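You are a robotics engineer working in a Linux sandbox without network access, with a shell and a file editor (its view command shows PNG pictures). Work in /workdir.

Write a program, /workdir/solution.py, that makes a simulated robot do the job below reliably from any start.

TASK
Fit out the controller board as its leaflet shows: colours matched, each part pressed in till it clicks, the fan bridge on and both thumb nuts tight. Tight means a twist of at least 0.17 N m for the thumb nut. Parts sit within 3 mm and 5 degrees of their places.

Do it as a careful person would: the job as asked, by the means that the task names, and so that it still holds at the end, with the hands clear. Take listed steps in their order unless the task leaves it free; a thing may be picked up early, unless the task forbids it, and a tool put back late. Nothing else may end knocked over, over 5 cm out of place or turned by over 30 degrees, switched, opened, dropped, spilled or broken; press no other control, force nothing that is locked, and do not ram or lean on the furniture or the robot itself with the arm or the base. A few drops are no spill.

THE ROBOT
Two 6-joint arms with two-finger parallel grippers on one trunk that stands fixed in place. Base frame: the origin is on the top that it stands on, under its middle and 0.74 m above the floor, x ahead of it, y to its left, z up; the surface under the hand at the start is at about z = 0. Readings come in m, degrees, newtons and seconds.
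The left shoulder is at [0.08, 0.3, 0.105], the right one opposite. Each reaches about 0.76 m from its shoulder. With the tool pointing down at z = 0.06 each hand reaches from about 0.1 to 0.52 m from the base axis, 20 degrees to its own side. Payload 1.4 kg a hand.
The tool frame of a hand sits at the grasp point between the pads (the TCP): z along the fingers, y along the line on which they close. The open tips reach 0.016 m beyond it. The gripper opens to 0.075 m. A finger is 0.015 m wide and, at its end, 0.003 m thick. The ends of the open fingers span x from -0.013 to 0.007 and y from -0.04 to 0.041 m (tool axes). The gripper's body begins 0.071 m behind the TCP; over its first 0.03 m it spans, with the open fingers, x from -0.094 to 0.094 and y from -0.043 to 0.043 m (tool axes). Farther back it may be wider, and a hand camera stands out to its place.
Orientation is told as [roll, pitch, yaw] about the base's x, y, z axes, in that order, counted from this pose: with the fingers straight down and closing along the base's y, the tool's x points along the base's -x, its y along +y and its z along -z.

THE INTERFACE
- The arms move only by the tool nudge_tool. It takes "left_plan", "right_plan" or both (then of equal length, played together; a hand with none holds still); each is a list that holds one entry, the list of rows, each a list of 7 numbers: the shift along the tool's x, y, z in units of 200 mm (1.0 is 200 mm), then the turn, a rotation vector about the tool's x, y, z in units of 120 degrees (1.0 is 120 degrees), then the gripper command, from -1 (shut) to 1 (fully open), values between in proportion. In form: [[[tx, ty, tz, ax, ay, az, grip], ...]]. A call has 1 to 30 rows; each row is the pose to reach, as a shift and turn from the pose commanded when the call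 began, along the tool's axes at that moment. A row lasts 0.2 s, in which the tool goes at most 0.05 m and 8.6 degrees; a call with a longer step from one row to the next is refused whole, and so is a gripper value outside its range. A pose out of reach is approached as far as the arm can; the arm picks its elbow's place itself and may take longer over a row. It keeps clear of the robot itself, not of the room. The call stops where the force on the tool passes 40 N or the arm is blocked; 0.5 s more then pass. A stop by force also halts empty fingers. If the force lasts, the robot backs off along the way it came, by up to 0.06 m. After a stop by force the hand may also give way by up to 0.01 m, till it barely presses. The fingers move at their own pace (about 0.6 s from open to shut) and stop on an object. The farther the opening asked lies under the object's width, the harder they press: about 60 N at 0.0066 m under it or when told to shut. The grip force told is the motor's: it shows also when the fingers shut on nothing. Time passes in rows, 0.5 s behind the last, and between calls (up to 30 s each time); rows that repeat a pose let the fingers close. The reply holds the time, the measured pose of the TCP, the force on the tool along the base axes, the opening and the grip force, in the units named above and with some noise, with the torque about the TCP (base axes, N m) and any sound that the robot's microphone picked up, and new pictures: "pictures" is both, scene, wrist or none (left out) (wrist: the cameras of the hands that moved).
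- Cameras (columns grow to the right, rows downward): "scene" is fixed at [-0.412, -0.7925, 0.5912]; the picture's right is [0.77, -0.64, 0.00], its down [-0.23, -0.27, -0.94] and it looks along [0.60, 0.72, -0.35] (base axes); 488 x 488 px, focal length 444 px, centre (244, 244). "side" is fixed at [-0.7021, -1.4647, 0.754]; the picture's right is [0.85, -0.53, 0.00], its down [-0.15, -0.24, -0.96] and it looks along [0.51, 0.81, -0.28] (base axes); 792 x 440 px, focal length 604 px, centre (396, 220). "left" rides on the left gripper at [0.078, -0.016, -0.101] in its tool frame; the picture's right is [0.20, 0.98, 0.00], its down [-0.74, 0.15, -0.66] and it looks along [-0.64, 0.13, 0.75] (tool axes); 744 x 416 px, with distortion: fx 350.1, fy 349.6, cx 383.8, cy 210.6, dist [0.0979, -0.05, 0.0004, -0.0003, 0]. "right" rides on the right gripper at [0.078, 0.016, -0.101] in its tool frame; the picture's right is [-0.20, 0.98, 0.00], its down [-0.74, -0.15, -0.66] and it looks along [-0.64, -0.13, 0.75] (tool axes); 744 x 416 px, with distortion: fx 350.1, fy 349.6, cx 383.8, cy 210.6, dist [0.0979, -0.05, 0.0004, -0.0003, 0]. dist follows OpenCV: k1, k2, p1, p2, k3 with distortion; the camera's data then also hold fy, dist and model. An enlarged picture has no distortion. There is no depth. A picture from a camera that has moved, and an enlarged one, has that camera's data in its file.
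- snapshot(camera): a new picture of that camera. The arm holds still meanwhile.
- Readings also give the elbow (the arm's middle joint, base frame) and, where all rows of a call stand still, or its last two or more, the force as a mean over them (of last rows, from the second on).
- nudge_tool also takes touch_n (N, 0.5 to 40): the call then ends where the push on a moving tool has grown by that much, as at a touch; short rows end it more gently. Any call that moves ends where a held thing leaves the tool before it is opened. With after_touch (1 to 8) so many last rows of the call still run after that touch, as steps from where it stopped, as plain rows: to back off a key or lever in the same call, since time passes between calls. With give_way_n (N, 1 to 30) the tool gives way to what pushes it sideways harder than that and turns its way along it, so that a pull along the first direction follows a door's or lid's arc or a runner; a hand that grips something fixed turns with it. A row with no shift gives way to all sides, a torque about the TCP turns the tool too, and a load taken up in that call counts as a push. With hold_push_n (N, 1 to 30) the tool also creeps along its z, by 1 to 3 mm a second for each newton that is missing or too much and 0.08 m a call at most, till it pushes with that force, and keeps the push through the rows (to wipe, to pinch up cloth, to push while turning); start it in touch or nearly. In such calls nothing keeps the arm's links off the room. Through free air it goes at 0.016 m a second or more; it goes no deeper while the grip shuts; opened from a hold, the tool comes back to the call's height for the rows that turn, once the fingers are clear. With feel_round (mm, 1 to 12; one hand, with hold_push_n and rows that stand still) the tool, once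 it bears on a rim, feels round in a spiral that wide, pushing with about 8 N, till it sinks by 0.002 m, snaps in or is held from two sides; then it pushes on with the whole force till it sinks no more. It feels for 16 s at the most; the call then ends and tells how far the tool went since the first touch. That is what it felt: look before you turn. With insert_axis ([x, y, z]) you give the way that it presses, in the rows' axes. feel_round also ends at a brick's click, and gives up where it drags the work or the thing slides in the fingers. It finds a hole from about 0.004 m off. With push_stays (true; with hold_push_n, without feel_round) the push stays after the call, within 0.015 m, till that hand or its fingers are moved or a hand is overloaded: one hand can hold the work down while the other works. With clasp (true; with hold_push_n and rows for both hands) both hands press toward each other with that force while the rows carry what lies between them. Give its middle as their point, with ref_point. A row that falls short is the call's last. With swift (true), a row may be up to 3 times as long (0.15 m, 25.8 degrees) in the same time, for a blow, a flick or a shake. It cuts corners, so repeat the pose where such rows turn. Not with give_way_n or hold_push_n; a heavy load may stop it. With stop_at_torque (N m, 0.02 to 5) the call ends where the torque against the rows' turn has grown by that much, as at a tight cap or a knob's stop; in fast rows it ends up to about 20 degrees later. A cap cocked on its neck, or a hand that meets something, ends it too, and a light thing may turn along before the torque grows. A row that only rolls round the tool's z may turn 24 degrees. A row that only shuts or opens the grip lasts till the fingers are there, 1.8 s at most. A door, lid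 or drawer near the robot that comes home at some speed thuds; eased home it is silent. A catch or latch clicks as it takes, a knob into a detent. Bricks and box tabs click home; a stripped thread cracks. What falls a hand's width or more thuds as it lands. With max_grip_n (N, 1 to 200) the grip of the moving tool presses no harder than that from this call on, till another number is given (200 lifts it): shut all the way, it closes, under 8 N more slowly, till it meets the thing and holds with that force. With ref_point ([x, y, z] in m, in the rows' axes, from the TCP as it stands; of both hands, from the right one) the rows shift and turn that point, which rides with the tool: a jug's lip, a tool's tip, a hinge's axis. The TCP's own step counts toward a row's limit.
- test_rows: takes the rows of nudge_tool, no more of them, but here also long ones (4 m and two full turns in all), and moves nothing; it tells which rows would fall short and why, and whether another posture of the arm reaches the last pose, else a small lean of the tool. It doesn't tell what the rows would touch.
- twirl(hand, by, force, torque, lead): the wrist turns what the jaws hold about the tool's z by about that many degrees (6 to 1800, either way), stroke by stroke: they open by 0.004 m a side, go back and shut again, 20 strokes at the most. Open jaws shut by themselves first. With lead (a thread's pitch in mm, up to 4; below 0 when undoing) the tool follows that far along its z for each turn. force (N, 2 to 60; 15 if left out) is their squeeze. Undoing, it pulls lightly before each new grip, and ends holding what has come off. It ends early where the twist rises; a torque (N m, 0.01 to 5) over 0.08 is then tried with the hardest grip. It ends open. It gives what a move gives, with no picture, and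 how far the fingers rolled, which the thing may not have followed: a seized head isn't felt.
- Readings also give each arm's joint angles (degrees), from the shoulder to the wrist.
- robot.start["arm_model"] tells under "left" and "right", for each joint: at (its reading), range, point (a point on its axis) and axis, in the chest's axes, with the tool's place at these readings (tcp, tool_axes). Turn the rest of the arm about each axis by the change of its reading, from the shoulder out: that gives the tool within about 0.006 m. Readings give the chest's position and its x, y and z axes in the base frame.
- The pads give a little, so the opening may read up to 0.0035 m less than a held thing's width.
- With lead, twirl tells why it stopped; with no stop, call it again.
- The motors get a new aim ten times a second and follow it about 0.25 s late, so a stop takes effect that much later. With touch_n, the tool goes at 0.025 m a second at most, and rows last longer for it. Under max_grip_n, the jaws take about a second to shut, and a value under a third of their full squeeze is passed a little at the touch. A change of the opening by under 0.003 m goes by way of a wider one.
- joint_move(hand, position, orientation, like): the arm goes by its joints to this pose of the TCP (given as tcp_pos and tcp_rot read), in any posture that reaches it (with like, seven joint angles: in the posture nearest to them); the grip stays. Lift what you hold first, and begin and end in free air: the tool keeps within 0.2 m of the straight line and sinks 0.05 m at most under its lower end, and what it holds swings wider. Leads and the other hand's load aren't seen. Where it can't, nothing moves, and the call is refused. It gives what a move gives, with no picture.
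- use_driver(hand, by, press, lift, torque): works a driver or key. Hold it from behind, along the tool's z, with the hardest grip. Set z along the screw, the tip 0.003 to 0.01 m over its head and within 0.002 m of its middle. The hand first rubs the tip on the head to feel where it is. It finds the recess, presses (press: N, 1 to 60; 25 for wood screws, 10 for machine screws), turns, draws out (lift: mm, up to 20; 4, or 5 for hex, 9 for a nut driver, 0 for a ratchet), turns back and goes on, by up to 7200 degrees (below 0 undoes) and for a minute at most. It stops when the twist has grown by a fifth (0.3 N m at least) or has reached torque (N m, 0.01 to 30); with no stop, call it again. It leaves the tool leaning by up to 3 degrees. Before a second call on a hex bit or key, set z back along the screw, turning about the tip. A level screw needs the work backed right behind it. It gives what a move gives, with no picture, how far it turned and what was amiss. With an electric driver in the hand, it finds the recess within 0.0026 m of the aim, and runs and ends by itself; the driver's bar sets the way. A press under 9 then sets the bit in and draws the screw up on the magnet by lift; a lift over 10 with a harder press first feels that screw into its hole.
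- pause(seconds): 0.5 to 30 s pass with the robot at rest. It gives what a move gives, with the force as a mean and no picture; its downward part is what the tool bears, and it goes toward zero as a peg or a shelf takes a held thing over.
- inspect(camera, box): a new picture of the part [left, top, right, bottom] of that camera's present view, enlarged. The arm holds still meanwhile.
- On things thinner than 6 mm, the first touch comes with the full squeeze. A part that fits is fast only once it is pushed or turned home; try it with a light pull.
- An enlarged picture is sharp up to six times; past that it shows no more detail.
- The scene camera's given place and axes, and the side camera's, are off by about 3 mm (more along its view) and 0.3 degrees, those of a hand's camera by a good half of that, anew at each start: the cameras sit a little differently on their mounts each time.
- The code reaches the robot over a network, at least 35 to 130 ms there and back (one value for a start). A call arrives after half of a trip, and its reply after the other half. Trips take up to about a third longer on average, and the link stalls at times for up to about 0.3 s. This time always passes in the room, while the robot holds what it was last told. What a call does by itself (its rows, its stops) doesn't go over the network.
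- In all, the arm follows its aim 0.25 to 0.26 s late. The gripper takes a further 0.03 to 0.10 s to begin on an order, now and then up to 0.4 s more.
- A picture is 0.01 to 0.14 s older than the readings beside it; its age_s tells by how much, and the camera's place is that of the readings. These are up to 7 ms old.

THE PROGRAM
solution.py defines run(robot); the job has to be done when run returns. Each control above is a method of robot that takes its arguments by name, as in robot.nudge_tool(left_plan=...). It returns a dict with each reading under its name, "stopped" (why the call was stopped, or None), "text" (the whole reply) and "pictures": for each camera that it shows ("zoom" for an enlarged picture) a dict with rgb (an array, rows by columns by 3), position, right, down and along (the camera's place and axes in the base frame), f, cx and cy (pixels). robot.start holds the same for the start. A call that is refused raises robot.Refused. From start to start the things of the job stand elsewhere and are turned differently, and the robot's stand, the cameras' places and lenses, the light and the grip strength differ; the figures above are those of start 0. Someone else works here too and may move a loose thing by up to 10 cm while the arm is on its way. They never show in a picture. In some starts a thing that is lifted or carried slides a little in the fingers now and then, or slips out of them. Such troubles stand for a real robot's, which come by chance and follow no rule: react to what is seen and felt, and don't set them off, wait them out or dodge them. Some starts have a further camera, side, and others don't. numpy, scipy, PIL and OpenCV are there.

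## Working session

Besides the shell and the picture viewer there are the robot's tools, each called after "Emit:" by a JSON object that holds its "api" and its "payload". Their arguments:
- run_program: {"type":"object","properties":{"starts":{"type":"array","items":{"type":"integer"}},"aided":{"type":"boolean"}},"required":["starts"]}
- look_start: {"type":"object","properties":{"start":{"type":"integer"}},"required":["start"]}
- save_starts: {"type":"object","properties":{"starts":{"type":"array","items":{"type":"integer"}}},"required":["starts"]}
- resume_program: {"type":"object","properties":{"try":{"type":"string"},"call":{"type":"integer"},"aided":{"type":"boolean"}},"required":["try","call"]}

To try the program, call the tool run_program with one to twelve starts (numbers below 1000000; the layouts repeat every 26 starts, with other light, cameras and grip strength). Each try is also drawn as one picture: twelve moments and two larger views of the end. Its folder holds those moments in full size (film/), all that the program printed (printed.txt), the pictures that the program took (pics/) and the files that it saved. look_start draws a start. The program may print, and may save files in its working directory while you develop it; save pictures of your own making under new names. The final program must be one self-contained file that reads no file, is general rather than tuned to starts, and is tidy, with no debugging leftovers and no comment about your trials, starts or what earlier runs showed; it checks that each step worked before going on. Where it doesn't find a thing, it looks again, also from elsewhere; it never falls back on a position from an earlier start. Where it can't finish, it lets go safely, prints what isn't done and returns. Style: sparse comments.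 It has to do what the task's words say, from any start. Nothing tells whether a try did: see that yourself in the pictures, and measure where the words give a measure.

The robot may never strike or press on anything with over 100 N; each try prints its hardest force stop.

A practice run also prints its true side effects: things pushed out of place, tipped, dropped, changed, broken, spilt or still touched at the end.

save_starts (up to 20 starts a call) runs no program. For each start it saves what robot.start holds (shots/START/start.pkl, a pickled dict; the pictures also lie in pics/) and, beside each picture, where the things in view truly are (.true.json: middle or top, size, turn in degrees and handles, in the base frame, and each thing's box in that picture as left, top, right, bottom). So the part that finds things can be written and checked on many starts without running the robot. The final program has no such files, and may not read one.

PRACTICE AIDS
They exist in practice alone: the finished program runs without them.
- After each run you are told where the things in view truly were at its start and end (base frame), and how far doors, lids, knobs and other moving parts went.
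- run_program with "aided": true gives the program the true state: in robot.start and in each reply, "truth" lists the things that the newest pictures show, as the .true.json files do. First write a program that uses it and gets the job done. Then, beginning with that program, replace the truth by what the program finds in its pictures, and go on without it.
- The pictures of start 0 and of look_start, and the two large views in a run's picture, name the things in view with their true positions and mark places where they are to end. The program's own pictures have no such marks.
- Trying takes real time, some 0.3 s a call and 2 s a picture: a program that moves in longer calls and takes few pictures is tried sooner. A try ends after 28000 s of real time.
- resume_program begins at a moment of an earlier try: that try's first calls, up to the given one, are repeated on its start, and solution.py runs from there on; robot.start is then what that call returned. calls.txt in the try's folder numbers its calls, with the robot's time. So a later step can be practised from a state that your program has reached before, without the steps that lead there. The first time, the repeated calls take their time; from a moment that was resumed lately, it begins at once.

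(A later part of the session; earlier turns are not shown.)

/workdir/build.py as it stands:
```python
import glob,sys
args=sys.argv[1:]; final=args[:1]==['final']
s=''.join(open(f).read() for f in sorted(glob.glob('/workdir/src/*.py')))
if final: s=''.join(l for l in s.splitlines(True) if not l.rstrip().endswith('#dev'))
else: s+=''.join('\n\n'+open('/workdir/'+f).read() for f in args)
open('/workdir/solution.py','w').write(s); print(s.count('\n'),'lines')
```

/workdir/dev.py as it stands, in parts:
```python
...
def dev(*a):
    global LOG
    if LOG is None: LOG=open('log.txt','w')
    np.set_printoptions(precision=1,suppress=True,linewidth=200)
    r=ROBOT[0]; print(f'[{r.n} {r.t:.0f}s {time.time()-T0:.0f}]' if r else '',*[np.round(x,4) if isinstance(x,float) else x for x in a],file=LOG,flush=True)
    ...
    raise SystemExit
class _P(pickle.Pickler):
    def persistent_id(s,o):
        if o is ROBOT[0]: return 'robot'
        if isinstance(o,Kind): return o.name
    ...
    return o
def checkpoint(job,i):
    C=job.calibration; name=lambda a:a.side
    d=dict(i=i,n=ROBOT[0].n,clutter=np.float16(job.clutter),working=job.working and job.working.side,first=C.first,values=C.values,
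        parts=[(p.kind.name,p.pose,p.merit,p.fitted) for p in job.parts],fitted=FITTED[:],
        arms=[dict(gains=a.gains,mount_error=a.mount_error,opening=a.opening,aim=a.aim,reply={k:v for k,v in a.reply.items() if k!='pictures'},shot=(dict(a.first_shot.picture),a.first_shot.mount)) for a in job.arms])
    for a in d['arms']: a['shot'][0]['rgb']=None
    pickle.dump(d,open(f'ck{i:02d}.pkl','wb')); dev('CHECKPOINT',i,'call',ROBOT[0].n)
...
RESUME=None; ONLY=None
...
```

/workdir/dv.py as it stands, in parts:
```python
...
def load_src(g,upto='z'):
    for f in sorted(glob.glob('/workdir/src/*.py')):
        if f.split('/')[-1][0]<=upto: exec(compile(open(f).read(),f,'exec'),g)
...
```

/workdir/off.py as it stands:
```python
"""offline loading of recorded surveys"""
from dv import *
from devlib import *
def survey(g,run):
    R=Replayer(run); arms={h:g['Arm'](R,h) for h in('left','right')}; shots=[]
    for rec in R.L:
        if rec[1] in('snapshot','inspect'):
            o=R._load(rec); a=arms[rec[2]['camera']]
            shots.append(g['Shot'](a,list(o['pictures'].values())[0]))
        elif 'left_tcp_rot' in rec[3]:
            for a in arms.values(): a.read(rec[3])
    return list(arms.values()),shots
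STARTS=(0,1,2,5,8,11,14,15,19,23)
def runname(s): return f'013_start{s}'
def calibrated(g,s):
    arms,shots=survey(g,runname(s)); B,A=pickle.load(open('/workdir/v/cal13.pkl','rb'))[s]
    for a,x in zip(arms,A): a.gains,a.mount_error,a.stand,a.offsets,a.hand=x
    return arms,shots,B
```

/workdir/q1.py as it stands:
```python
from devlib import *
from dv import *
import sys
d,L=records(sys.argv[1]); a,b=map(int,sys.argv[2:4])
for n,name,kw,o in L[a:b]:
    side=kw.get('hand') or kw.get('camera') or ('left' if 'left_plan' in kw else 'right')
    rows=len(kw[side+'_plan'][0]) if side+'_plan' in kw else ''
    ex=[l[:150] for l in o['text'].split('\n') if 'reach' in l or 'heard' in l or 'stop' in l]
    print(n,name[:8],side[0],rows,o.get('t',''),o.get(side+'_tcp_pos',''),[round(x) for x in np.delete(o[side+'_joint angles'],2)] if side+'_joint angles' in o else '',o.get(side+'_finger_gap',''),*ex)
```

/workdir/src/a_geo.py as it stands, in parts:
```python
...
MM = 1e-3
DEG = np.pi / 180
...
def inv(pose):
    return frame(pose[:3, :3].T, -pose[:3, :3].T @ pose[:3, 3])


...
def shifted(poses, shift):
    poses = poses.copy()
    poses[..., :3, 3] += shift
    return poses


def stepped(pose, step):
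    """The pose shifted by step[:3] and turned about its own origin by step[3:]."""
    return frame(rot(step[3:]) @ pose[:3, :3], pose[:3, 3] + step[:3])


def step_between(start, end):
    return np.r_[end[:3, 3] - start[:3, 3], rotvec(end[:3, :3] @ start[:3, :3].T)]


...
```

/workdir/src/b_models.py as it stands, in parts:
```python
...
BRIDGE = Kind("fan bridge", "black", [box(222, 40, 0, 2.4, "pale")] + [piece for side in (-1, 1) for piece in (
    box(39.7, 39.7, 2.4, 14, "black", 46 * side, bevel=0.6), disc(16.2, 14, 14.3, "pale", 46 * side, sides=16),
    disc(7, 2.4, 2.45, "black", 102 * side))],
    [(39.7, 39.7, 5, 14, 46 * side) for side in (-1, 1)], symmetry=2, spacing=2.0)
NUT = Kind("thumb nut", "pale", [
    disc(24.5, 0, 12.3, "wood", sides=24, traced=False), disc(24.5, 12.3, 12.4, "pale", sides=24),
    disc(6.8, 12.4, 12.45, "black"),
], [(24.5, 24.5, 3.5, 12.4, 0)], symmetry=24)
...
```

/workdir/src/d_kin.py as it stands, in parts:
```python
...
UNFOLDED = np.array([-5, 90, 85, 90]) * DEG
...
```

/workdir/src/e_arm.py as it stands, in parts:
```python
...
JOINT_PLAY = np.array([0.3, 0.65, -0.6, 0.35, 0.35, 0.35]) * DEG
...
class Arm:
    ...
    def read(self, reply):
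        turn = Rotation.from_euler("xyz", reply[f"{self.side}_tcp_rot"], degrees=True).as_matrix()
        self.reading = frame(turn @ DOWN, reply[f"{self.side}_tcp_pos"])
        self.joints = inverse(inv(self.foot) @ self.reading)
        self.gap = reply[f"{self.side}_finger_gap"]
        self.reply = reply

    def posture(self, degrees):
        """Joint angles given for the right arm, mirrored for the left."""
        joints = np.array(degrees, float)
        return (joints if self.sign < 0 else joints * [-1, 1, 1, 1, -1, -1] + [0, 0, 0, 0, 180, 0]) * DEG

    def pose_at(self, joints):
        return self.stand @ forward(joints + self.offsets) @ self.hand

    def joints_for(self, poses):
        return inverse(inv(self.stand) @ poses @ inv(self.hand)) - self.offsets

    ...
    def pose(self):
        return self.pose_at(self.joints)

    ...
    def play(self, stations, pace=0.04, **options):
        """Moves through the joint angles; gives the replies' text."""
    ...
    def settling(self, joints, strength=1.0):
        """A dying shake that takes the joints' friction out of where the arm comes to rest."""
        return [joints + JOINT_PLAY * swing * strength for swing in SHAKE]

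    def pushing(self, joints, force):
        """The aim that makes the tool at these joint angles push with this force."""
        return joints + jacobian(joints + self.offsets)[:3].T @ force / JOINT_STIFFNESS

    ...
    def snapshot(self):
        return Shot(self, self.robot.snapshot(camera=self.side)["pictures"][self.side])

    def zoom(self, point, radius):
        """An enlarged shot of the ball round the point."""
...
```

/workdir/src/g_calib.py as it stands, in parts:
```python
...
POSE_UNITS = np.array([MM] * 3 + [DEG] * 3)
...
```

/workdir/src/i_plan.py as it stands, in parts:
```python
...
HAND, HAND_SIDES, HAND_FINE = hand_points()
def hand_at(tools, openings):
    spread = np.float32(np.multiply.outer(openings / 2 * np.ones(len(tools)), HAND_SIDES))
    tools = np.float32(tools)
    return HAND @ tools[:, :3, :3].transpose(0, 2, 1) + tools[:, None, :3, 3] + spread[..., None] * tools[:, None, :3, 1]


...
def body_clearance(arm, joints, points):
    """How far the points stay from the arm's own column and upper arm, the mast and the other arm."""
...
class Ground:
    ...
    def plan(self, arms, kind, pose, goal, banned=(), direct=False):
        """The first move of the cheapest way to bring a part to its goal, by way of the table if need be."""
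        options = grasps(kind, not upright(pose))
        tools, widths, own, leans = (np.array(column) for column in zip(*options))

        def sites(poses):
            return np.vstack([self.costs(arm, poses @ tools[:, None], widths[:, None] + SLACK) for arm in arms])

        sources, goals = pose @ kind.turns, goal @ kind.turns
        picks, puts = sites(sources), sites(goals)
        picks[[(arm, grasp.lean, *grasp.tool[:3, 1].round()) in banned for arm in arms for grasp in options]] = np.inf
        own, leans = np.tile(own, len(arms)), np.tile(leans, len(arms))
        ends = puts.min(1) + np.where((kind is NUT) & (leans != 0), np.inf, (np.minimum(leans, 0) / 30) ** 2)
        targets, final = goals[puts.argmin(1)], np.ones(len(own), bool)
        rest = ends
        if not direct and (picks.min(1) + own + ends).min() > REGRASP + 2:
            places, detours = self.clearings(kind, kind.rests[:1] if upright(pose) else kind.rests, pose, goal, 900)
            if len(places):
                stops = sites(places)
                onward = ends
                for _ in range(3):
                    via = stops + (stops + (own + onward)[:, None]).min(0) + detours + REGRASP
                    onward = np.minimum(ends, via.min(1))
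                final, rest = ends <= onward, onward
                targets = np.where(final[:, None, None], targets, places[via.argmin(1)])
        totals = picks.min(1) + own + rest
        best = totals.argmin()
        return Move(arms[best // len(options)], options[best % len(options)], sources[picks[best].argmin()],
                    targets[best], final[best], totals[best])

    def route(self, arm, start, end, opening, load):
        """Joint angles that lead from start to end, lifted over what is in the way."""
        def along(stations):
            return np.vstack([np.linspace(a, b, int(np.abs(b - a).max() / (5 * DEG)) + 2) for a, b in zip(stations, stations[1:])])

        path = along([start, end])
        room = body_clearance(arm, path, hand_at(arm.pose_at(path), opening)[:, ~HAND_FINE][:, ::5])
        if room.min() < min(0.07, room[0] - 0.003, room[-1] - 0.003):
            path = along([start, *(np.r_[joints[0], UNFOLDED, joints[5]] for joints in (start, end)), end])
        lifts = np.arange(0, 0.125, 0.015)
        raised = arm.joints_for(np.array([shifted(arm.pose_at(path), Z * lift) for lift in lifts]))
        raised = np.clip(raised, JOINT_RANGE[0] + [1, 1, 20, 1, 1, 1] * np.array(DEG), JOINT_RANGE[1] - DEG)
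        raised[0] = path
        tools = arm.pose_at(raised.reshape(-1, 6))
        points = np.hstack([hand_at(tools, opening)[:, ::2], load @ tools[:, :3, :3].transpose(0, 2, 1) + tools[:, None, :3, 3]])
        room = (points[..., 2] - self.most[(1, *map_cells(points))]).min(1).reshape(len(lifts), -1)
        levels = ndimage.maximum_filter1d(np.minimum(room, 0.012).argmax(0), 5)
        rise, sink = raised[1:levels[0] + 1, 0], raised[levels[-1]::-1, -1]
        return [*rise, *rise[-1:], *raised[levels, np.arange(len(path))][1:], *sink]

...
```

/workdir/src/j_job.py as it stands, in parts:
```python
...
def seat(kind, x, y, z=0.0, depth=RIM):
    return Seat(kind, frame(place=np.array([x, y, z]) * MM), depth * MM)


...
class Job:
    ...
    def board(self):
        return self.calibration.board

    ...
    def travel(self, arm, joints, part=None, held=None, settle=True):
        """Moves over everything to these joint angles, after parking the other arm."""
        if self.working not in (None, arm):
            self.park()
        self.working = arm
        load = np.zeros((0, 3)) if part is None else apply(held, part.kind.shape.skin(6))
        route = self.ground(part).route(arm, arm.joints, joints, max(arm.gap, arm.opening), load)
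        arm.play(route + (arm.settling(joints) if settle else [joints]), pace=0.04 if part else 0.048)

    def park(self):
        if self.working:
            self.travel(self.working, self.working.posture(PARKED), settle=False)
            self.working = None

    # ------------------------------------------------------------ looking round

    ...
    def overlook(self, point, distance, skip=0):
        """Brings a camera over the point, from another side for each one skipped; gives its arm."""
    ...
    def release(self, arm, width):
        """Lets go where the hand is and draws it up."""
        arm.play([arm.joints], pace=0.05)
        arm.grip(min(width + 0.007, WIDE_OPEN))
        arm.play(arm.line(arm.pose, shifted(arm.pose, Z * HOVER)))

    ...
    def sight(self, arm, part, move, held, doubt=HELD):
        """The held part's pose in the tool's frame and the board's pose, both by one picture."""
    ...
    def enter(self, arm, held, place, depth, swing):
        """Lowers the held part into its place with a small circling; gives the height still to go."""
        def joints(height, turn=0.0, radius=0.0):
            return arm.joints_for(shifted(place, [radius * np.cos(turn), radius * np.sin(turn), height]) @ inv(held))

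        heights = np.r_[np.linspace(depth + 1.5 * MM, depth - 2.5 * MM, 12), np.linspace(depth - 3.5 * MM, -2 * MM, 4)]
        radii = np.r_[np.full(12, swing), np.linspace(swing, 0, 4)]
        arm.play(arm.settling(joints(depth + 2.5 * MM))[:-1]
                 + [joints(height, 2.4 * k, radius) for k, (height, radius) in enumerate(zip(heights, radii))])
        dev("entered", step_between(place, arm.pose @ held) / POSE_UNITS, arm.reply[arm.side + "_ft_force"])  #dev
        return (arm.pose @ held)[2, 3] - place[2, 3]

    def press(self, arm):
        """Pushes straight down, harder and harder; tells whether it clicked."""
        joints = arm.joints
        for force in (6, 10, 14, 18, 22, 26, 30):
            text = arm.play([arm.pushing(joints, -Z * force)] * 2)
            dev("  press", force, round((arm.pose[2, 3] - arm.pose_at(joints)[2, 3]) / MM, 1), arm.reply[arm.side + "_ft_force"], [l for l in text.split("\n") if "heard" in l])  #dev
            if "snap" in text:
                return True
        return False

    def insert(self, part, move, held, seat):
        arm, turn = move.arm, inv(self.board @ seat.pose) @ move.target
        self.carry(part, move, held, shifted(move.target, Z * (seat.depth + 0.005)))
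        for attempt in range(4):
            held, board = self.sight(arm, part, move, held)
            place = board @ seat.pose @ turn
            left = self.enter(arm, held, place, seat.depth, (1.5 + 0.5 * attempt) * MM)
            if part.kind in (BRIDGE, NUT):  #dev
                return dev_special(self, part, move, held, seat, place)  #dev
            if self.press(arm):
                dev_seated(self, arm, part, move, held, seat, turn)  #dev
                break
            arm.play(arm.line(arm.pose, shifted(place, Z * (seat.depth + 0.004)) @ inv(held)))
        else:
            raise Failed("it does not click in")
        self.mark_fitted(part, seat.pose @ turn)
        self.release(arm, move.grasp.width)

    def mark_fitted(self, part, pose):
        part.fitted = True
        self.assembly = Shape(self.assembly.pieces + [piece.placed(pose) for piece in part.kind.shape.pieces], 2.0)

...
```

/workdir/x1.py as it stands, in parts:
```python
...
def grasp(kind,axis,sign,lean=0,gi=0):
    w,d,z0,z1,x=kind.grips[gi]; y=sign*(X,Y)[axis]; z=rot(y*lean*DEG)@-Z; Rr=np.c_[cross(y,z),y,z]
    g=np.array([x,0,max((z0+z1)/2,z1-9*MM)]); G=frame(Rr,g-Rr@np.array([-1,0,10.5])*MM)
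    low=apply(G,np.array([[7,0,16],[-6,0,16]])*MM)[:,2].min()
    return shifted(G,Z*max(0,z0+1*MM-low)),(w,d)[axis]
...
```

```bash
cd /workdir
python - <<'E'
import re
p='/workdir/src/i_plan.py'; s=open(p).read()
old=s[s.index("        path = along([start, end])\n"):s.index("        lifts = np.arange(0, 0.125, 0.015)")]
new='''        def turned(joints, limit):
            return np.r_[arm.sign * max(arm.sign * joints[0], -limit * DEG), UNFOLDED, joints[5]]

        def room_on(path):
            room = body_clearance(arm, path, hand_at(arm.pose_at(path), opening)[:, ~HAND_FINE][:, ::5])
            return min(room.min() + 0.003, 0.07, room[0], room[-1])

        ways = [[]] + [[turned(start, limit), turned(end, limit)] for limit in (140, 60, 30)]
        ways += [[np.r_[way[0][0], start[1:]], *way, np.r_[way[1][0], end[1:]]] for way in ways[2:]]
        path = max((along([start, *way, end]) for way in ways), key=room_on)
'''
s=s.replace(old,new); open(p,'w').write(s)
E
grep -n "sign" src/e_arm.py | head; python - <<'E'
import sys; sys.path.insert(0,'/workdir')
from off import *
load_src(globals(),'i')
arms,shots,B=calibrated(globals(),2)
a=arms[0]; print(a.side,a.posture((60,0,90,85,90,0))/DEG, a.pose_at(a.posture((60,0,90,85,90,0)))[:3,3])
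E
```

```text
39:        self.robot, self.side, self.sign = robot, side, 1 if side == "left" else -1
40:        self.foot = frame(place=(0.06, 0.3 * self.sign, 0))
58:        return (joints if self.sign < 0 else joints * [-1, 1, 1, 1, -1, -1] + [0, 0, 0, 0, 180, 0]) * DEG
left [-60.   0.  90.  85.  90.   0.] [0.17 0.1  0.18]
```

```bash
cd /workdir; python - <<'E'
p='/workdir/src/j_job.py'; s=open(p).read()
s=s.replace('''        arm.play(route + (arm.settling(joints) if settle else [joints]), pace=0.04 if part else 0.048)
''','''        try:
            arm.play(route + (arm.settling(joints) if settle else [joints]), pace=0.04 if part else 0.048)
        except Halted:
            passed = route[:np.abs(np.array(route) - arm.joints).max(1).argmin()]
            with contextlib.suppress(Halted):
                arm.play(passed[:-5:-1])
            raise
''')
s=s.replace('''"""Lowers the held part into its place with a small circling; gives the height still to go."""''','''"""Lowers the held part into its place with a small circling; tells whether it clicked."""''')
s=s.replace('''        arm.play(arm.settling(joints(depth + 2.5 * MM))[:-1]
                 + [joints(height, 2.4 * k, radius) for k, (height, radius) in enumerate(zip(heights, radii))])
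''','''        text = arm.play(arm.settling(joints(depth + 2.5 * MM))[:-1]
                        + [joints(height, 2.4 * k, radius) for k, (height, radius) in enumerate(zip(heights, radii))])
''')
s=s.replace('''        return (arm.pose @ held)[2, 3] - place[2, 3]
''','''        return "snap" in text
''')
s=s.replace("for force in (6, 10, 14, 18, 22, 26, 30):","for force in (10, 20, 26, 32):")
s=s.replace('''            left = self.enter(arm, held, place, seat.depth, (1.5 + 0.5 * attempt) * MM)
''','''            clicked = self.enter(arm, held, place, seat.depth, (1.5 + 0.5 * attempt) * MM)
''').replace("            if self.press(arm):","            if clicked or self.press(arm):")
open(p,'w').write(s)
p='/workdir/dev.py'; s=open(p).read()
s=s[:s.index("class _P(pickle")]+s[s.index("def checkpoint"):]
open(p,'w').write(s)
E
cat > opt.py <<'E'
ONLY=[17,18]
def dev_special(job,part,move,held,seat,place):
    arm=move.arm; turn=inv(job.board@seat.pose)@move.target
    def rep(tag,text=''):
        dev(tag,step_between(place,arm.pose@held)/POSE_UNITS,arm.reply[arm.side+'_ft_force'],arm.reply[arm.side+'_wrist_torque'],[l for l in text.split('\n') if 'heard' in l])
    if part.kind is BRIDGE:
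        for k in range(4):
            h,b=job.sight(arm,part,move,held)
            dev('  off',step_between(b@seat.pose@turn,arm.pose@h)/POSE_UNITS)
            if (arm.pose@held)[2,3]-place[2,3]<0.003: break
            z=(arm.pose@held)[2,3]-place[2,3]-0.003
            path=[arm.joints_for(stepped(place,np.r_[(1+k)*MM*np.cos(1.3*i),(1+k)*MM*np.sin(1.3*i),z,0,0,(0.5+0.4*k)*DEG*np.sin(0.5*i)])@inv(held)) for i in range(26)]
            rep('wiggled',arm.play(path+[arm.joints_for(shifted(place,-0.002*Z)@inv(held))]*2))
        job.mark_fitted(part,seat.pose@turn); job.release(arm,move.grasp.width)
        job.overlook(place[:3,3],0.2).snapshot()
    else:
        job.sight(arm,part,move,held)
        checkpoint(job,99); pickle.dump((held,place,move.grasp.width),open('nut.pkl','wb'))
        r=ROBOT[0].twirl(hand=arm.side,by=360,lead=1.0,torque=0.2); arm.read(r); arm.aim=None
        dev(r['text']); rep('twirled'); arm.zoom(place[:3,3],0.03)
        raise SystemExit
E
python build.py dev.py opt.py
```

```text
1698 lines
```

Emit:
{"api": "run_program", "payload": {"starts": [2]}}

```text
start 2: the program ran to its end; ended at 247 s after 102 calls; force stops 0; side effects: ctl bridge is still touched; ctl nut2 is still touched; picture: runs/016_start2/film.png
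truly, at the start (base frame, m): fan bridge middle [0.466, -0.027, 0.007], turned -89.0 degrees; red driver module middle [0.175, -0.002, 0.011], turned -17.0 degrees; red heat sink middle [0.413, 0.105, 0.009], turned -54.0 degrees; blue driver module middle [0.212, 0.091, 0.011], turned -121.0 degrees; blue heat sink middle [0.349, 0.121, 0.009], turned 37.0 degrees; yellow driver module middle [0.204, -0.061, 0.011], turned -26.0 degrees; yellow heat sink middle [0.312, 0.09, 0.009], turned -166.0 degrees; purple driver module middle [0.387, 0.175, 0.011], turned -99.0 degrees; purple heat sink middle [0.154, -0.112, 0.009], turned -73.0 degrees; terminal block middle [0.413, -0.179, 0.011], turned -69.0 degrees; terminal block middle [0.231, -0.212, 0.011], turned -105.0 degrees; terminal block middle [0.107, -0.12, 0.011], turned 111.0 degrees; terminal block middle [0.398, -0.288, 0.011], turned 37.0 degrees; processor module middle [0.41, 0.049, 0.01], turned -103.0 degrees; relay middle [0.447, 0.175, 0.016], turned -144.0 degrees; red fuse middle [0.221, -0.379, 0.015], turned -113.0 degrees
truly, at the end (base frame, m): fan bridge middle [0.366, -0.101, 0.057], turned -90.0 degrees; red driver module middle [0.175, -0.002, 0.011], turned -17.0 degrees; red heat sink middle [0.413, 0.105, 0.009], turned -54.0 degrees; blue driver module middle [0.212, 0.091, 0.011], turned -121.0 degrees; blue heat sink middle [0.349, 0.121, 0.009], turned 37.0 degrees; yellow driver module middle [0.204, -0.061, 0.011], turned -26.0 degrees; yellow heat sink middle [0.312, 0.09, 0.009], turned -166.0 degrees; purple driver module middle [0.387, 0.175, 0.011], turned -99.0 degrees; purple heat sink middle [0.154, -0.112, 0.009], turned -73.0 degrees; terminal block middle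 [0.413, -0.179, 0.011], turned -69.0 degrees; terminal block middle [0.231, -0.212, 0.011], turned -105.0 degrees; terminal block middle [0.107, -0.12, 0.011], turned 111.0 degrees; terminal block middle [0.398, -0.288, 0.011], turned 37.0 degrees; processor module middle [0.41, 0.049, 0.01], turned -103.0 degrees; relay middle [0.447, 0.175, 0.016], turned -144.0 degrees; red fuse middle [0.221, -0.379, 0.015], turned -113.0 degrees
```

```bash
cd /workdir; cat runs/016_start2/log.txt | cut -c1-260; ls runs/016_start2/pics | tail -8
```

```text
[75 135s 130] calib [9, 10] rms [0.51, 0.94, 0.89, 0.22, 0.21, 0.17] stand [-2.   0.2 -0.6] [array([-0.2,  0.2,  0.7,  1.4,  1.3,  0.2]), array([-0.2,  0.4,  0.4,  3.3,  2.4,  3.4])] [array([1. , 0.3, 0.4]), array([ 0.2, -0.4, -0. ])] [array([ 0.1, -1.4, -0.5]
[75 135s 188] stock [('blue fuse', 0.69, 1.0), ('terminal block', 0.58, 1.0), ('terminal block', 0.44, 1.0)] 20
[75 135s 188] CHECKPOINT 17 call 75
[75 135s 189] plan fan bridge right lean 0 w 0.0397 final True cost 0.1
[78 174s 213] examine 1 fan bridge 0.93 0.94 [ 2.8 -2.1  0.8 -0.  -0.1  0. ]
[80 179s 215] picked [-0.5 -0.1  0.1 -0.1  0.1 -0.1] gap 0.0395 w 0.0397
[83 184s 223] sight 2 0.87 378 0.73 752 inhand [-0.   0.1 -0.5  0.2 -0.2  0.2] host [ 0.5 -0.3  0.8  0.   0.   0.1]
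[84 190s 228] entered [ 0.1 -0.5 -0.8 -0.1  0.  -0.2] [0.3, 0.5, -0.5]
[85 190s 229] sight 3 0.84 353 0.74 763 inhand [-0.2  0.1  0.3  0.2 -0.2 -0.1] host [ 0.9 -1.1  0.4 -0.   0.  -0. ]
[85 190s 229]   off [-0.4  0.6 -0.6  0.1 -0.1 -0. ]
[90 197s 235] CHECKPOINT 18 call 90
[90 197s 237] plan thumb nut right lean 0 w 0.0245 final True cost 0.1
[93 206s 246] examine 4 thumb nut 0.83 0.79 [-0.8 -2.7 -0.3 -0.  -0.   0.2]
[95 211s 249] picked [-1.  -0.4 -2.6 -0.1  0.2 -0.1] gap 0.0234 w 0.0245
[98 216s 259] sight 5 0.27 57 0.72 388 inhand [ 0.4 -0.4 -0.  -0.1  0.2 -0. ] host [ 0.2 -1.  -0.2  0.1 -0.4  0.1]
[99 222s 266] entered [ 1.  -0.3 -1.9 -0.2 -0.2 -0.1] [-0.2, -0.7, -0.9]
[100 222s 267] sight 6 0.31 66 0.71 342 inhand [ 0.  -0.4 -0.1 -0.1  0.4 -0. ] host [-0.5 -0.5 -0.2  0.1 -0.4  0.3]
[100 222s 267] CHECKPOINT 99 call 100
[101 246s 289] t: 246.4
left_tcp_pos: [0.2318, 0.4455, 0.2223]
left_tcp_rot: [0.4, -14.8, 39.7]
left_ft_force: [0.0, 1.1, 0.7]
left_wrist_torque: [0.02, 0.0, -0.04]
left_finger_gap: 0.0039
left_grip_force: 0.0
left_joint angles: [-40.0, -9.8, 0.0, 90.1, 84.9, 90.3, -0.2]
left_elbow: [0.0401, 0.2816, 0.3613]
right_tcp_pos: [0.3615, 0.0056, 0.0755]
right_tcp_rot: [1.6, 4.0, -78.1]
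right_ft_force: [-1.0, 0.8, 0.9]
right_wrist_torque: [-0.02, -0.05, 0.0]
right_finger_gap: 0.0246
right_grip_force: 11.8
right_joint angles: [39.1, 27.7, 0.0, 82.2, 66.9, 87.2, 117.3]
right_elbow: [0.1723, -0.2103, 0.3408]
chest position: [-0.0, 0.0001, 0.1051]
chest axes: [[1.0, 0.0, 0.0], [0.0, 1.0, 0.0], [0.0, 0.0, 1.0]]
head pan, tilt: [-20.0, 54.5]
fingers rolled: 3.0
strokes: 3
stopped: the arm has no room for the strokes
[101 246s 289] twirled [  2.3  -6.8  -8.8   0.1   0.7 -21.5] [-1.0, 0.8, 0.9] [-0.02, -0.05, 0.0] []
114_zoom.json
114_zoom.png
120_zoom.json
120_zoom.png
122_zoom.json
122_zoom.png
125_zoom.json
125_zoom.png
```

```bash
cd /workdir; python q1.py 016_start2 93 103; python - <<'E'
import cv2,numpy as np
d='/workdir/runs/016_start2/'
ims=[cv2.imread(d+f) for f in('fit003_si.jpg','fit004_ex.jpg','fit006_si.jpg','pics/125_zoom.png')]
ims=[cv2.resize(i,(800,448)) for i in ims]
cv2.imwrite('/workdir/v/a.png',np.vstack([np.hstack(ims[:2]),np.hstack(ims[2:])]))
E
```

```text
93 inspect r     
94 nudge_to r 12 209.2 [0.4812, -0.2506, 0.0215] [0, 34, 85, 58, 88, 86] 0.0347
95 nudge_to r 3 210.6 [0.48, -0.2506, 0.0215] [0, 34, 85, 58, 88, 86] 0.0234
96 nudge_to r 3 211.8 [0.4793, -0.2498, 0.04] [0, 34, 81, 63, 88, 86] 0.0234
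97 nudge_to r 20 216.5 [0.359, 0.012, 0.087] [39, 32, 73, 72, 87, 96] 0.0234
98 inspect r     
99 nudge_to r 23 222.0 [0.3601, 0.0116, 0.0817] [40, 31, 75, 70, 88, 96] 0.0234
100 inspect r     
101 twirl r  246.4 [0.3615, 0.0056, 0.0755] [39, 28, 82, 67, 87, 117] 0.0246 stopped: the arm has no room for the strokes
102 inspect r     
```

View /workdir/v/a.png

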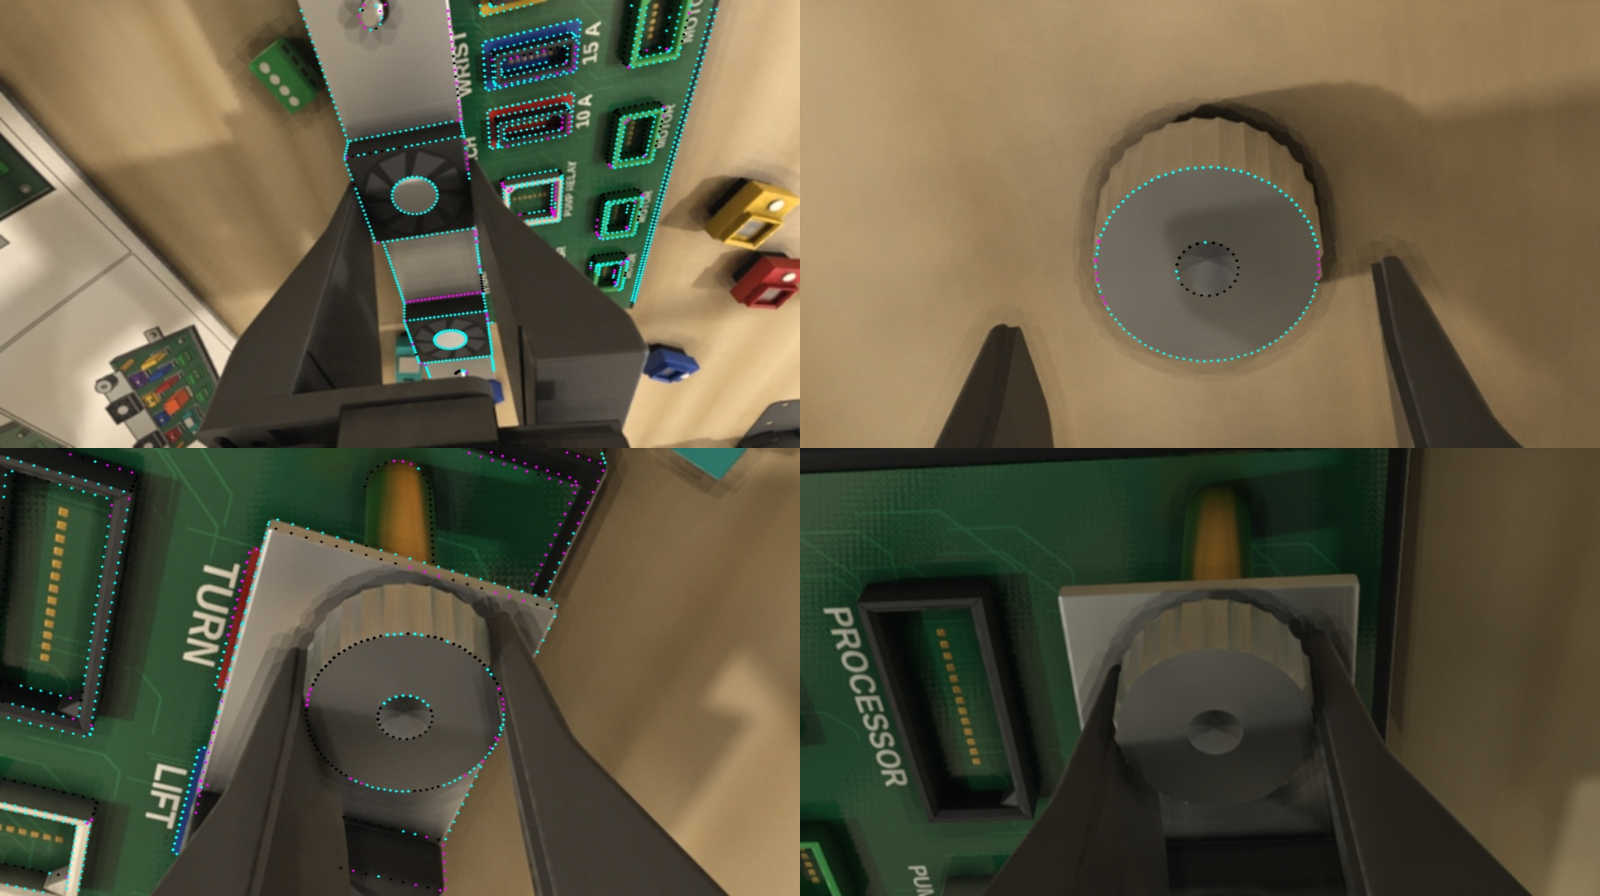

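```bash
cd /workdir
python - <<'E'
p='/workdir/src/i_plan.py'; s=open(p).read()
s=s.replace('''        own, leans = np.tile(own, len(arms)), np.tile(leans, len(arms))
        ends = puts.min(1) + np.where((kind is NUT) & (leans != 0), np.inf, (np.minimum(leans, 0) / 30) ** 2)
''','''        own, leans = np.tile(own, len(arms)), np.tile(leans, len(arms))
        if kind is NUT:
            puts = np.max([np.roll(puts, k, axis=1) for k in range(-1, 8)], 0) + np.where(leans == 0, 0, np.inf)[:, None]
        ends = puts.min(1) + (np.minimum(leans, 0) / 30) ** 2
''')
open(p,'w').write(s)
E
cat > opt.py <<'E'
ONLY=[18]; RESUME='016_start2/ck18.pkl'
def dev_special(job,part,move,held,seat,place):
    arm=move.arm; turn=inv(job.board@seat.pose)@move.target
    def rep(tag,text=''):
        dev(tag,step_between(place,arm.pose@held)/POSE_UNITS,round(arm.joints[5]/DEG),arm.gap,arm.reply[arm.side+'_ft_force'],arm.reply[arm.side+'_wrist_torque'],[l for l in text.split('\n') if l.startswith(('heard','fingers','strokes','stopped','twist','torque'))])
    j=arm.joints
    for f in (2,4,6,8,2):
        rep(f'push{f}',arm.play([arm.pushing(j,-Z*f)+JOINT_PLAY*k*0.5 for k in (1,-1,.5,0,0)]))
    arm.zoom(place[:3,3],0.03)
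    checkpoint(job,99); pickle.dump((held,place,move.grasp.width),open('nut.pkl','wb'))
    for k in range(6):
        r=ROBOT[0].twirl(hand=arm.side,by=360,lead=1.0,torque=0.22); arm.read(r); arm.aim=None
        rep('twirled',r['text']); arm.zoom(place[:3,3],0.03)
        if r['stopped']: dev(r['text'].split('head pan')[1]); break
    raise SystemExit
E
python build.py dev.py opt.py
```

```text
1694 lines
```

Emit:
{"api": "resume_program", "payload": {"try": "016_start2", "call": 90}}

```text
start 2: the program ran to its end; ended at 278 s after 23 calls; force stops 0; side effects: none; picture: runs/017_start2/film.png
truly, at the start (base frame, m): fan bridge middle [0.466, -0.027, 0.007], turned -89.0 degrees; red driver module middle [0.175, -0.002, 0.011], turned -17.0 degrees; red heat sink middle [0.413, 0.105, 0.009], turned -54.0 degrees; blue driver module middle [0.212, 0.091, 0.011], turned -121.0 degrees; blue heat sink middle [0.349, 0.121, 0.009], turned 37.0 degrees; yellow driver module middle [0.204, -0.061, 0.011], turned -26.0 degrees; yellow heat sink middle [0.312, 0.09, 0.009], turned -166.0 degrees; purple driver module middle [0.387, 0.175, 0.011], turned -99.0 degrees; purple heat sink middle [0.154, -0.112, 0.009], turned -73.0 degrees; terminal block middle [0.413, -0.179, 0.011], turned -69.0 degrees; terminal block middle [0.231, -0.212, 0.011], turned -105.0 degrees; terminal block middle [0.107, -0.12, 0.011], turned 111.0 degrees; terminal block middle [0.398, -0.288, 0.011], turned 37.0 degrees; processor module middle [0.41, 0.049, 0.01], turned -103.0 degrees; relay middle [0.447, 0.175, 0.016], turned -144.0 degrees; red fuse middle [0.221, -0.379, 0.015], turned -113.0 degrees
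truly, at the end (base frame, m): fan bridge middle [0.366, -0.1, 0.057], turned -90.0 degrees; red driver module middle [0.175, -0.002, 0.011], turned -17.0 degrees; red heat sink middle [0.413, 0.105, 0.009], turned -54.0 degrees; blue driver module middle [0.212, 0.091, 0.011], turned -121.0 degrees; blue heat sink middle [0.349, 0.121, 0.009], turned 37.0 degrees; yellow driver module middle [0.204, -0.061, 0.011], turned -26.0 degrees; yellow heat sink middle [0.312, 0.09, 0.009], turned -166.0 degrees; purple driver module middle [0.387, 0.175, 0.011], turned -99.0 degrees; purple heat sink middle [0.154, -0.112, 0.009], turned -73.0 degrees; terminal block middle [0.413, -0.179, 0.011], turned -69.0 degrees; terminal block middle [0.231, -0.212, 0.011], turned -105.0 degrees; terminal block middle [0.107, -0.12, 0.011], turned 111.0 degrees; terminal block middle [0.398, -0.288, 0.011], turned 37.0 degrees; processor module middle [0.41, 0.049, 0.01], turned -103.0 degrees; relay middle [0.447, 0.175, 0.016], turned -144.0 degrees; red fuse middle [0.221, -0.379, 0.015], turned -113.0 degrees
Not fitted: thumb nut
```

```bash
cd /workdir; cat runs/017_start2/log.txt | cut -c1-220; python q1.py 017_start2 0 30 | cut -c1-220
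```

```text
[90 0s 145] CHECKPOINT 18 call 90
[90 0s 153] plan thumb nut left lean -40 w 0.0245 final True cost inf
[90 0s 153] TROUBLE thumb nut Failed('there is no way to grasp it')
[93 208s 171] plan thumb nut left lean -40 w 0.0245 final True cost inf
[93 208s 171] TROUBLE thumb nut Failed('there is no way to grasp it')
[96 219s 187] plan thumb nut left lean -40 w 0.0245 final True cost inf
[96 219s 187] TROUBLE thumb nut Failed('there is no way to grasp it')
[99 230s 204] plan thumb nut left lean -40 w 0.0245 final True cost inf
[99 230s 204] TROUBLE thumb nut Failed('there is no way to grasp it')
[102 241s 220] plan thumb nut left lean -40 w 0.0245 final True cost inf
[102 241s 220] TROUBLE thumb nut Failed('there is no way to grasp it')
[105 252s 235] plan thumb nut left lean -40 w 0.0245 final True cost inf
[105 252s 235] TROUBLE thumb nut Failed('there is no way to grasp it')
[108 263s 251] plan thumb nut left lean -40 w 0.0245 final True cost inf
[108 263s 251] TROUBLE thumb nut Failed('there is no way to grasp it')
[111 273s 259] NOT FITTED
[111 273s 259] CHECKPOINT 19 call 111
[113 278s 264] END
0 start r  196.6 [0.3228, -0.1724, 0.2371] [19, -9, 89, 72, 69, -41] 0.0048
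91 nudge_to r 1 205.6 [0.3227, -0.1724, 0.2367] [19, -9, 89, 72, 69, -41] 0.0048
92 nudge_to r 3 207.0 [0.3226, -0.1722, 0.2368] [19, -9, 89, 72, 69, -41] 0.0143
93 nudge_to r 3 208.2 [0.3223, -0.1726, 0.2607] [19, -7, 82, 78, 69, -41] 0.0143
94 nudge_to r 1 216.7 [0.3228, -0.1726, 0.2612] [19, -7, 82, 78, 69, -41] 0.0143
95 nudge_to r 3 218.1 [0.3226, -0.1725, 0.2606] [19, -7, 82, 78, 69, -41] 0.0247
96 nudge_to r 3 219.3 [0.3215, -0.1729, 0.2847] [19, -4, 73, 84, 69, -41] 0.0247
97 nudge_to r 1 227.3 [0.3219, -0.173, 0.2849] [19, -4, 73, 83, 69, -41] 0.0247
98 nudge_to r 3 228.8 [0.3215, -0.1727, 0.2839] [19, -4, 74, 83, 69, -41] 0.0342
99 nudge_to r 3 230.0 [0.334, -0.1691, 0.3141] [19, 0, 63, 87, 69, -41] 0.0342
100 nudge_to r 1 238.3 [0.334, -0.1688, 0.3142] [19, 0, 63, 87, 69, -41] 0.0342
101 nudge_to r 3 239.7 [0.3341, -0.169, 0.3142] [19, 0, 63, 87, 69, -41] 0.0449
102 nudge_to r 3 240.9 [0.3625, -0.1601, 0.3554] [19, 5, 49, 86, 69, -41] 0.0449
103 nudge_to r 1 249.4 [0.3629, -0.1602, 0.356] [19, 5, 49, 86, 69, -41] 0.0449
104 nudge_to r 3 250.8 [0.3628, -0.16, 0.356] [19, 5, 49, 86, 69, -41] 0.0548
105 nudge_to r 3 252.0 [0.4075, -0.1455, 0.4149] [19, 15, 27, 84, 69, -41] 0.0548
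106 nudge_to r 1 260.5 [0.4077, -0.1457, 0.4153] [19, 14, 28, 84, 69, -41] 0.0548
107 nudge_to r 3 261.7 [0.4077, -0.1457, 0.4153] [19, 14, 28, 84, 69, -41] 0.0645
108 nudge_to r 3 262.9 [0.417, -0.142, 0.4352] [19, 17, 20, 83, 69, -41] 0.0645
109 nudge_to r 1 270.6 [0.4183, -0.1412, 0.4303] [19, 17, 22, 83, 69, -41] 0.0645
110 nudge_to r 3 272.0 [0.4184, -0.1419, 0.4314] [19, 17, 22, 83, 69, -41] 0.0745
111 nudge_to r 3 273.2 [0.4136, -0.1438, 0.4455] [19, 17, 19, 83, 69, -41] 0.0745
112 nudge_to r 10 276.0 [0.3437, -0.394, 0.2957] [-21, 0, 66, 85, 82, -14] 0.0745
113 nudge_to r 7 278.0 [0.234, -0.445, 0.2236] [-40, -10, 90, 85, 90, 0] 0.0745
```

```bash
cd /workdir; sed -i 's/^ONLY=\[18\]/ONLY=[19]/' opt.py; python build.py dev.py opt.py
```

```text
1694 lines
```

Emit:
{"api": "resume_program", "payload": {"try": "016_start2", "call": 90}}

```text
start 2: the program ran to its end; ended at 471 s after 22 calls; force stops 0; side effects: ctl bridge is still touched; picture: runs/018_start2/film.png
truly, at the start (base frame, m): fan bridge middle [0.466, -0.027, 0.007], turned -89.0 degrees; red driver module middle [0.175, -0.002, 0.011], turned -17.0 degrees; red heat sink middle [0.413, 0.105, 0.009], turned -54.0 degrees; blue driver module middle [0.212, 0.091, 0.011], turned -121.0 degrees; blue heat sink middle [0.349, 0.121, 0.009], turned 37.0 degrees; yellow driver module middle [0.204, -0.061, 0.011], turned -26.0 degrees; yellow heat sink middle [0.312, 0.09, 0.009], turned -166.0 degrees; purple driver module middle [0.387, 0.175, 0.011], turned -99.0 degrees; purple heat sink middle [0.154, -0.112, 0.009], turned -73.0 degrees; terminal block middle [0.413, -0.179, 0.011], turned -69.0 degrees; terminal block middle [0.231, -0.212, 0.011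], turned -105.0 degrees; terminal block middle [0.107, -0.12, 0.011], turned 111.0 degrees; terminal block middle [0.398, -0.288, 0.011], turned 37.0 degrees; processor module middle [0.41, 0.049, 0.01], turned -103.0 degrees; relay middle [0.447, 0.175, 0.016], turned -144.0 degrees; red fuse middle [0.221, -0.379, 0.015], turned -113.0 degrees
truly, at the end (base frame, m): fan bridge middle [0.367, -0.099, 0.057], turned -90.0 degrees; red driver module middle [0.175, -0.002, 0.011], turned -17.0 degrees; red heat sink middle [0.413, 0.105, 0.009], turned -54.0 degrees; blue driver module middle [0.212, 0.091, 0.011], turned -121.0 degrees; blue heat sink middle [0.349, 0.121, 0.009], turned 37.0 degrees; yellow driver module middle [0.204, -0.061, 0.011], turned -26.0 degrees; yellow heat sink middle [0.312, 0.09, 0.009], turned -166.0 degrees; purple driver module middle [0.387, 0.175, 0.011], turned -99.0 degrees; purple heat sink middle [0.154, -0.112, 0.009], turned -73.0 degrees; terminal block middle [0.413, -0.179, 0.011], turned -69.0 degrees; terminal block middle [0.231, -0.212, 0.011], turned -105.0 degrees; terminal block middle [0.107, -0.12, 0.011], turned 111.0 degrees; terminal block middle [0.398, -0.288, 0.011], turned 37.0 degrees; processor module middle [0.41, 0.049, 0.01], turned -103.0 degrees; relay middle [0.447, 0.175, 0.016], turned -144.0 degrees; red fuse middle [0.221, -0.379, 0.015], turned -113.0 degrees
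```

```bash
cd /workdir; cat runs/018_start2/log.txt | cut -c1-260
```

```text
[90 0s 0] CHECKPOINT 19 call 90
[90 0s 1] plan thumb nut right lean 0 w 0.0245 final True cost 0.1
[92 202s 11] examine 1 thumb nut 0.56 0.6 [ 0.8 -0.2 -0.2 -0.  -0.  -0.3]
[94 207s 16] picked [-1.2 -0.8 -1.1 -0.1  0.4  0.1] gap 0.0233 w 0.0245
[97 215s 29] sight 2 0.33 63 0.71 171 inhand [-0.5  0.1 -0.2  0.  -0.  -0. ] host [-0.9 -2.  -0.   0.1  0.   0.3]
[98 220s 39] entered [ 1.4  0.7 -0.7  0.1 -0.4 -0. ] [-0.7, -0.3, -0.3]
[99 222s 42] push2 [ 2.   0.8 -2.1  0.2 -0.3 -0.1] -1 0.0232 [1.5, 0.8, 1.8] [0.08, 0.17, -0.07] []
[100 223s 45] push4 [ 1.9  1.2 -2.4  0.2 -0.3 -0. ] -1 0.0232 [1.6, 0.3, 4.3] [0.01, 0.27, 0.03] []
[101 225s 48] push6 [ 2.   1.  -2.8  0.3 -0.3 -0. ] -1 0.0232 [0.7, 0.1, 4.5] [-0.05, 0.21, -0.01] []
[102 226s 51] push8 [ 2.   1.  -2.9  0.2 -0.3 -0.1] -1 0.0232 [2.2, 0.1, 7.6] [0.0, 0.34, -0.01] []
[103 228s 54] push2 [ 1.8  1.1 -2.3  0.3 -0.3 -0. ] -1 0.0232 [0.8, 0.4, 1.3] [0.14, 0.27, 0.0] []
[104 228s 55] CHECKPOINT 99 call 104
[105 289s 110] twirled [  -0.6   -1.7  -22.    -1.2    1.8 -125.4] 117 0.0749 [-2.6, -0.3, 0.9] [-0.02, 0.05, 0.11] ['fingers rolled: 103.0', 'strokes: 5']
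[107 358s 155] twirled [   0.2   -3.7  -33.8   -1.5    2.8 -126.2] 117 0.0745 [-1.4, -0.7, 0.5] [0.01, 0.04, 0.07] ['fingers rolled: 3.0', 'strokes: 3']
[109 421s 215] twirled [  -0.7   -4.4  -41.    -1.6    3.8 -126.7] 117 0.0745 [0.3, 0.7, 0.3] [0.01, 0.06, 0.1] ['fingers rolled: 3.0', 'strokes: 3']
[111 471s 260] twirled [ -23.8  -14.7  -51.3   -8.5    4.6 -127.2] 117 0.0 [-0.8, -1.1, 0.6] [0.01, -0.01, 0.06] ['fingers rolled: 0.0', 'strokes: 0', 'stopped: the grip shut on nothing']
[112 471s 261] , tilt: [-20.0, 54.5]
fingers rolled: 0.0
strokes: 0
stopped: the grip shut on nothing
```

```bash
cd /workdir; python q1.py 018_start2 8 30 | cut -c1-200; python - <<'E'
import cv2,numpy as np,glob
d='/workdir/runs/018_start2/'
F=[d+'fit001_ex.jpg',d+'fit002_si.jpg']+sorted(glob.glob(d+'pics/*zoom.png'))[2:6]
ims=[cv2.resize(cv2.imread(f),(600,336)) for f in F]
cv2.imwrite('/workdir/v/a.png',np.vstack([np.hstack(ims[:3]),np.hstack(ims[3:])]))
E
```

```text
98 nudge_to r 23 220.0 [0.3662, -0.1976, 0.0786] [17, 18, 94, 64, 88, -1] 0.0233
99 nudge_to r 5 221.6 [0.3668, -0.1975, 0.0772] [17, 18, 94, 64, 87, -1] 0.0232
100 nudge_to r 5 223.2 [0.3667, -0.1971, 0.0769] [17, 18, 94, 64, 87, -1] 0.0232
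101 nudge_to r 5 224.8 [0.3669, -0.1974, 0.0765] [17, 18, 94, 64, 87, -1] 0.0232
102 nudge_to r 5 226.4 [0.3669, -0.1974, 0.0764] [17, 18, 94, 64, 87, -1] 0.0232
103 nudge_to r 5 228.0 [0.3667, -0.1972, 0.077] [17, 18, 94, 64, 87, -1] 0.0232
104 inspect r     
105 twirl r  289.3 [0.3647, -0.1979, 0.0627] [10, 6, 114, 58, 87, 117] 0.0749
106 inspect r     
107 twirl r  357.7 [0.3659, -0.2003, 0.0509] [9, 7, 115, 56, 86, 117] 0.0745
108 inspect r     
109 twirl r  420.6 [0.3652, -0.2014, 0.0437] [8, 8, 116, 55, 85, 117] 0.0745
110 inspect r     
111 twirl r  470.9 [0.3443, -0.2112, 0.0318] [8, 8, 118, 58, 86, 117] 0.0 stopped: the grip shut on nothing
112 inspect r     
```

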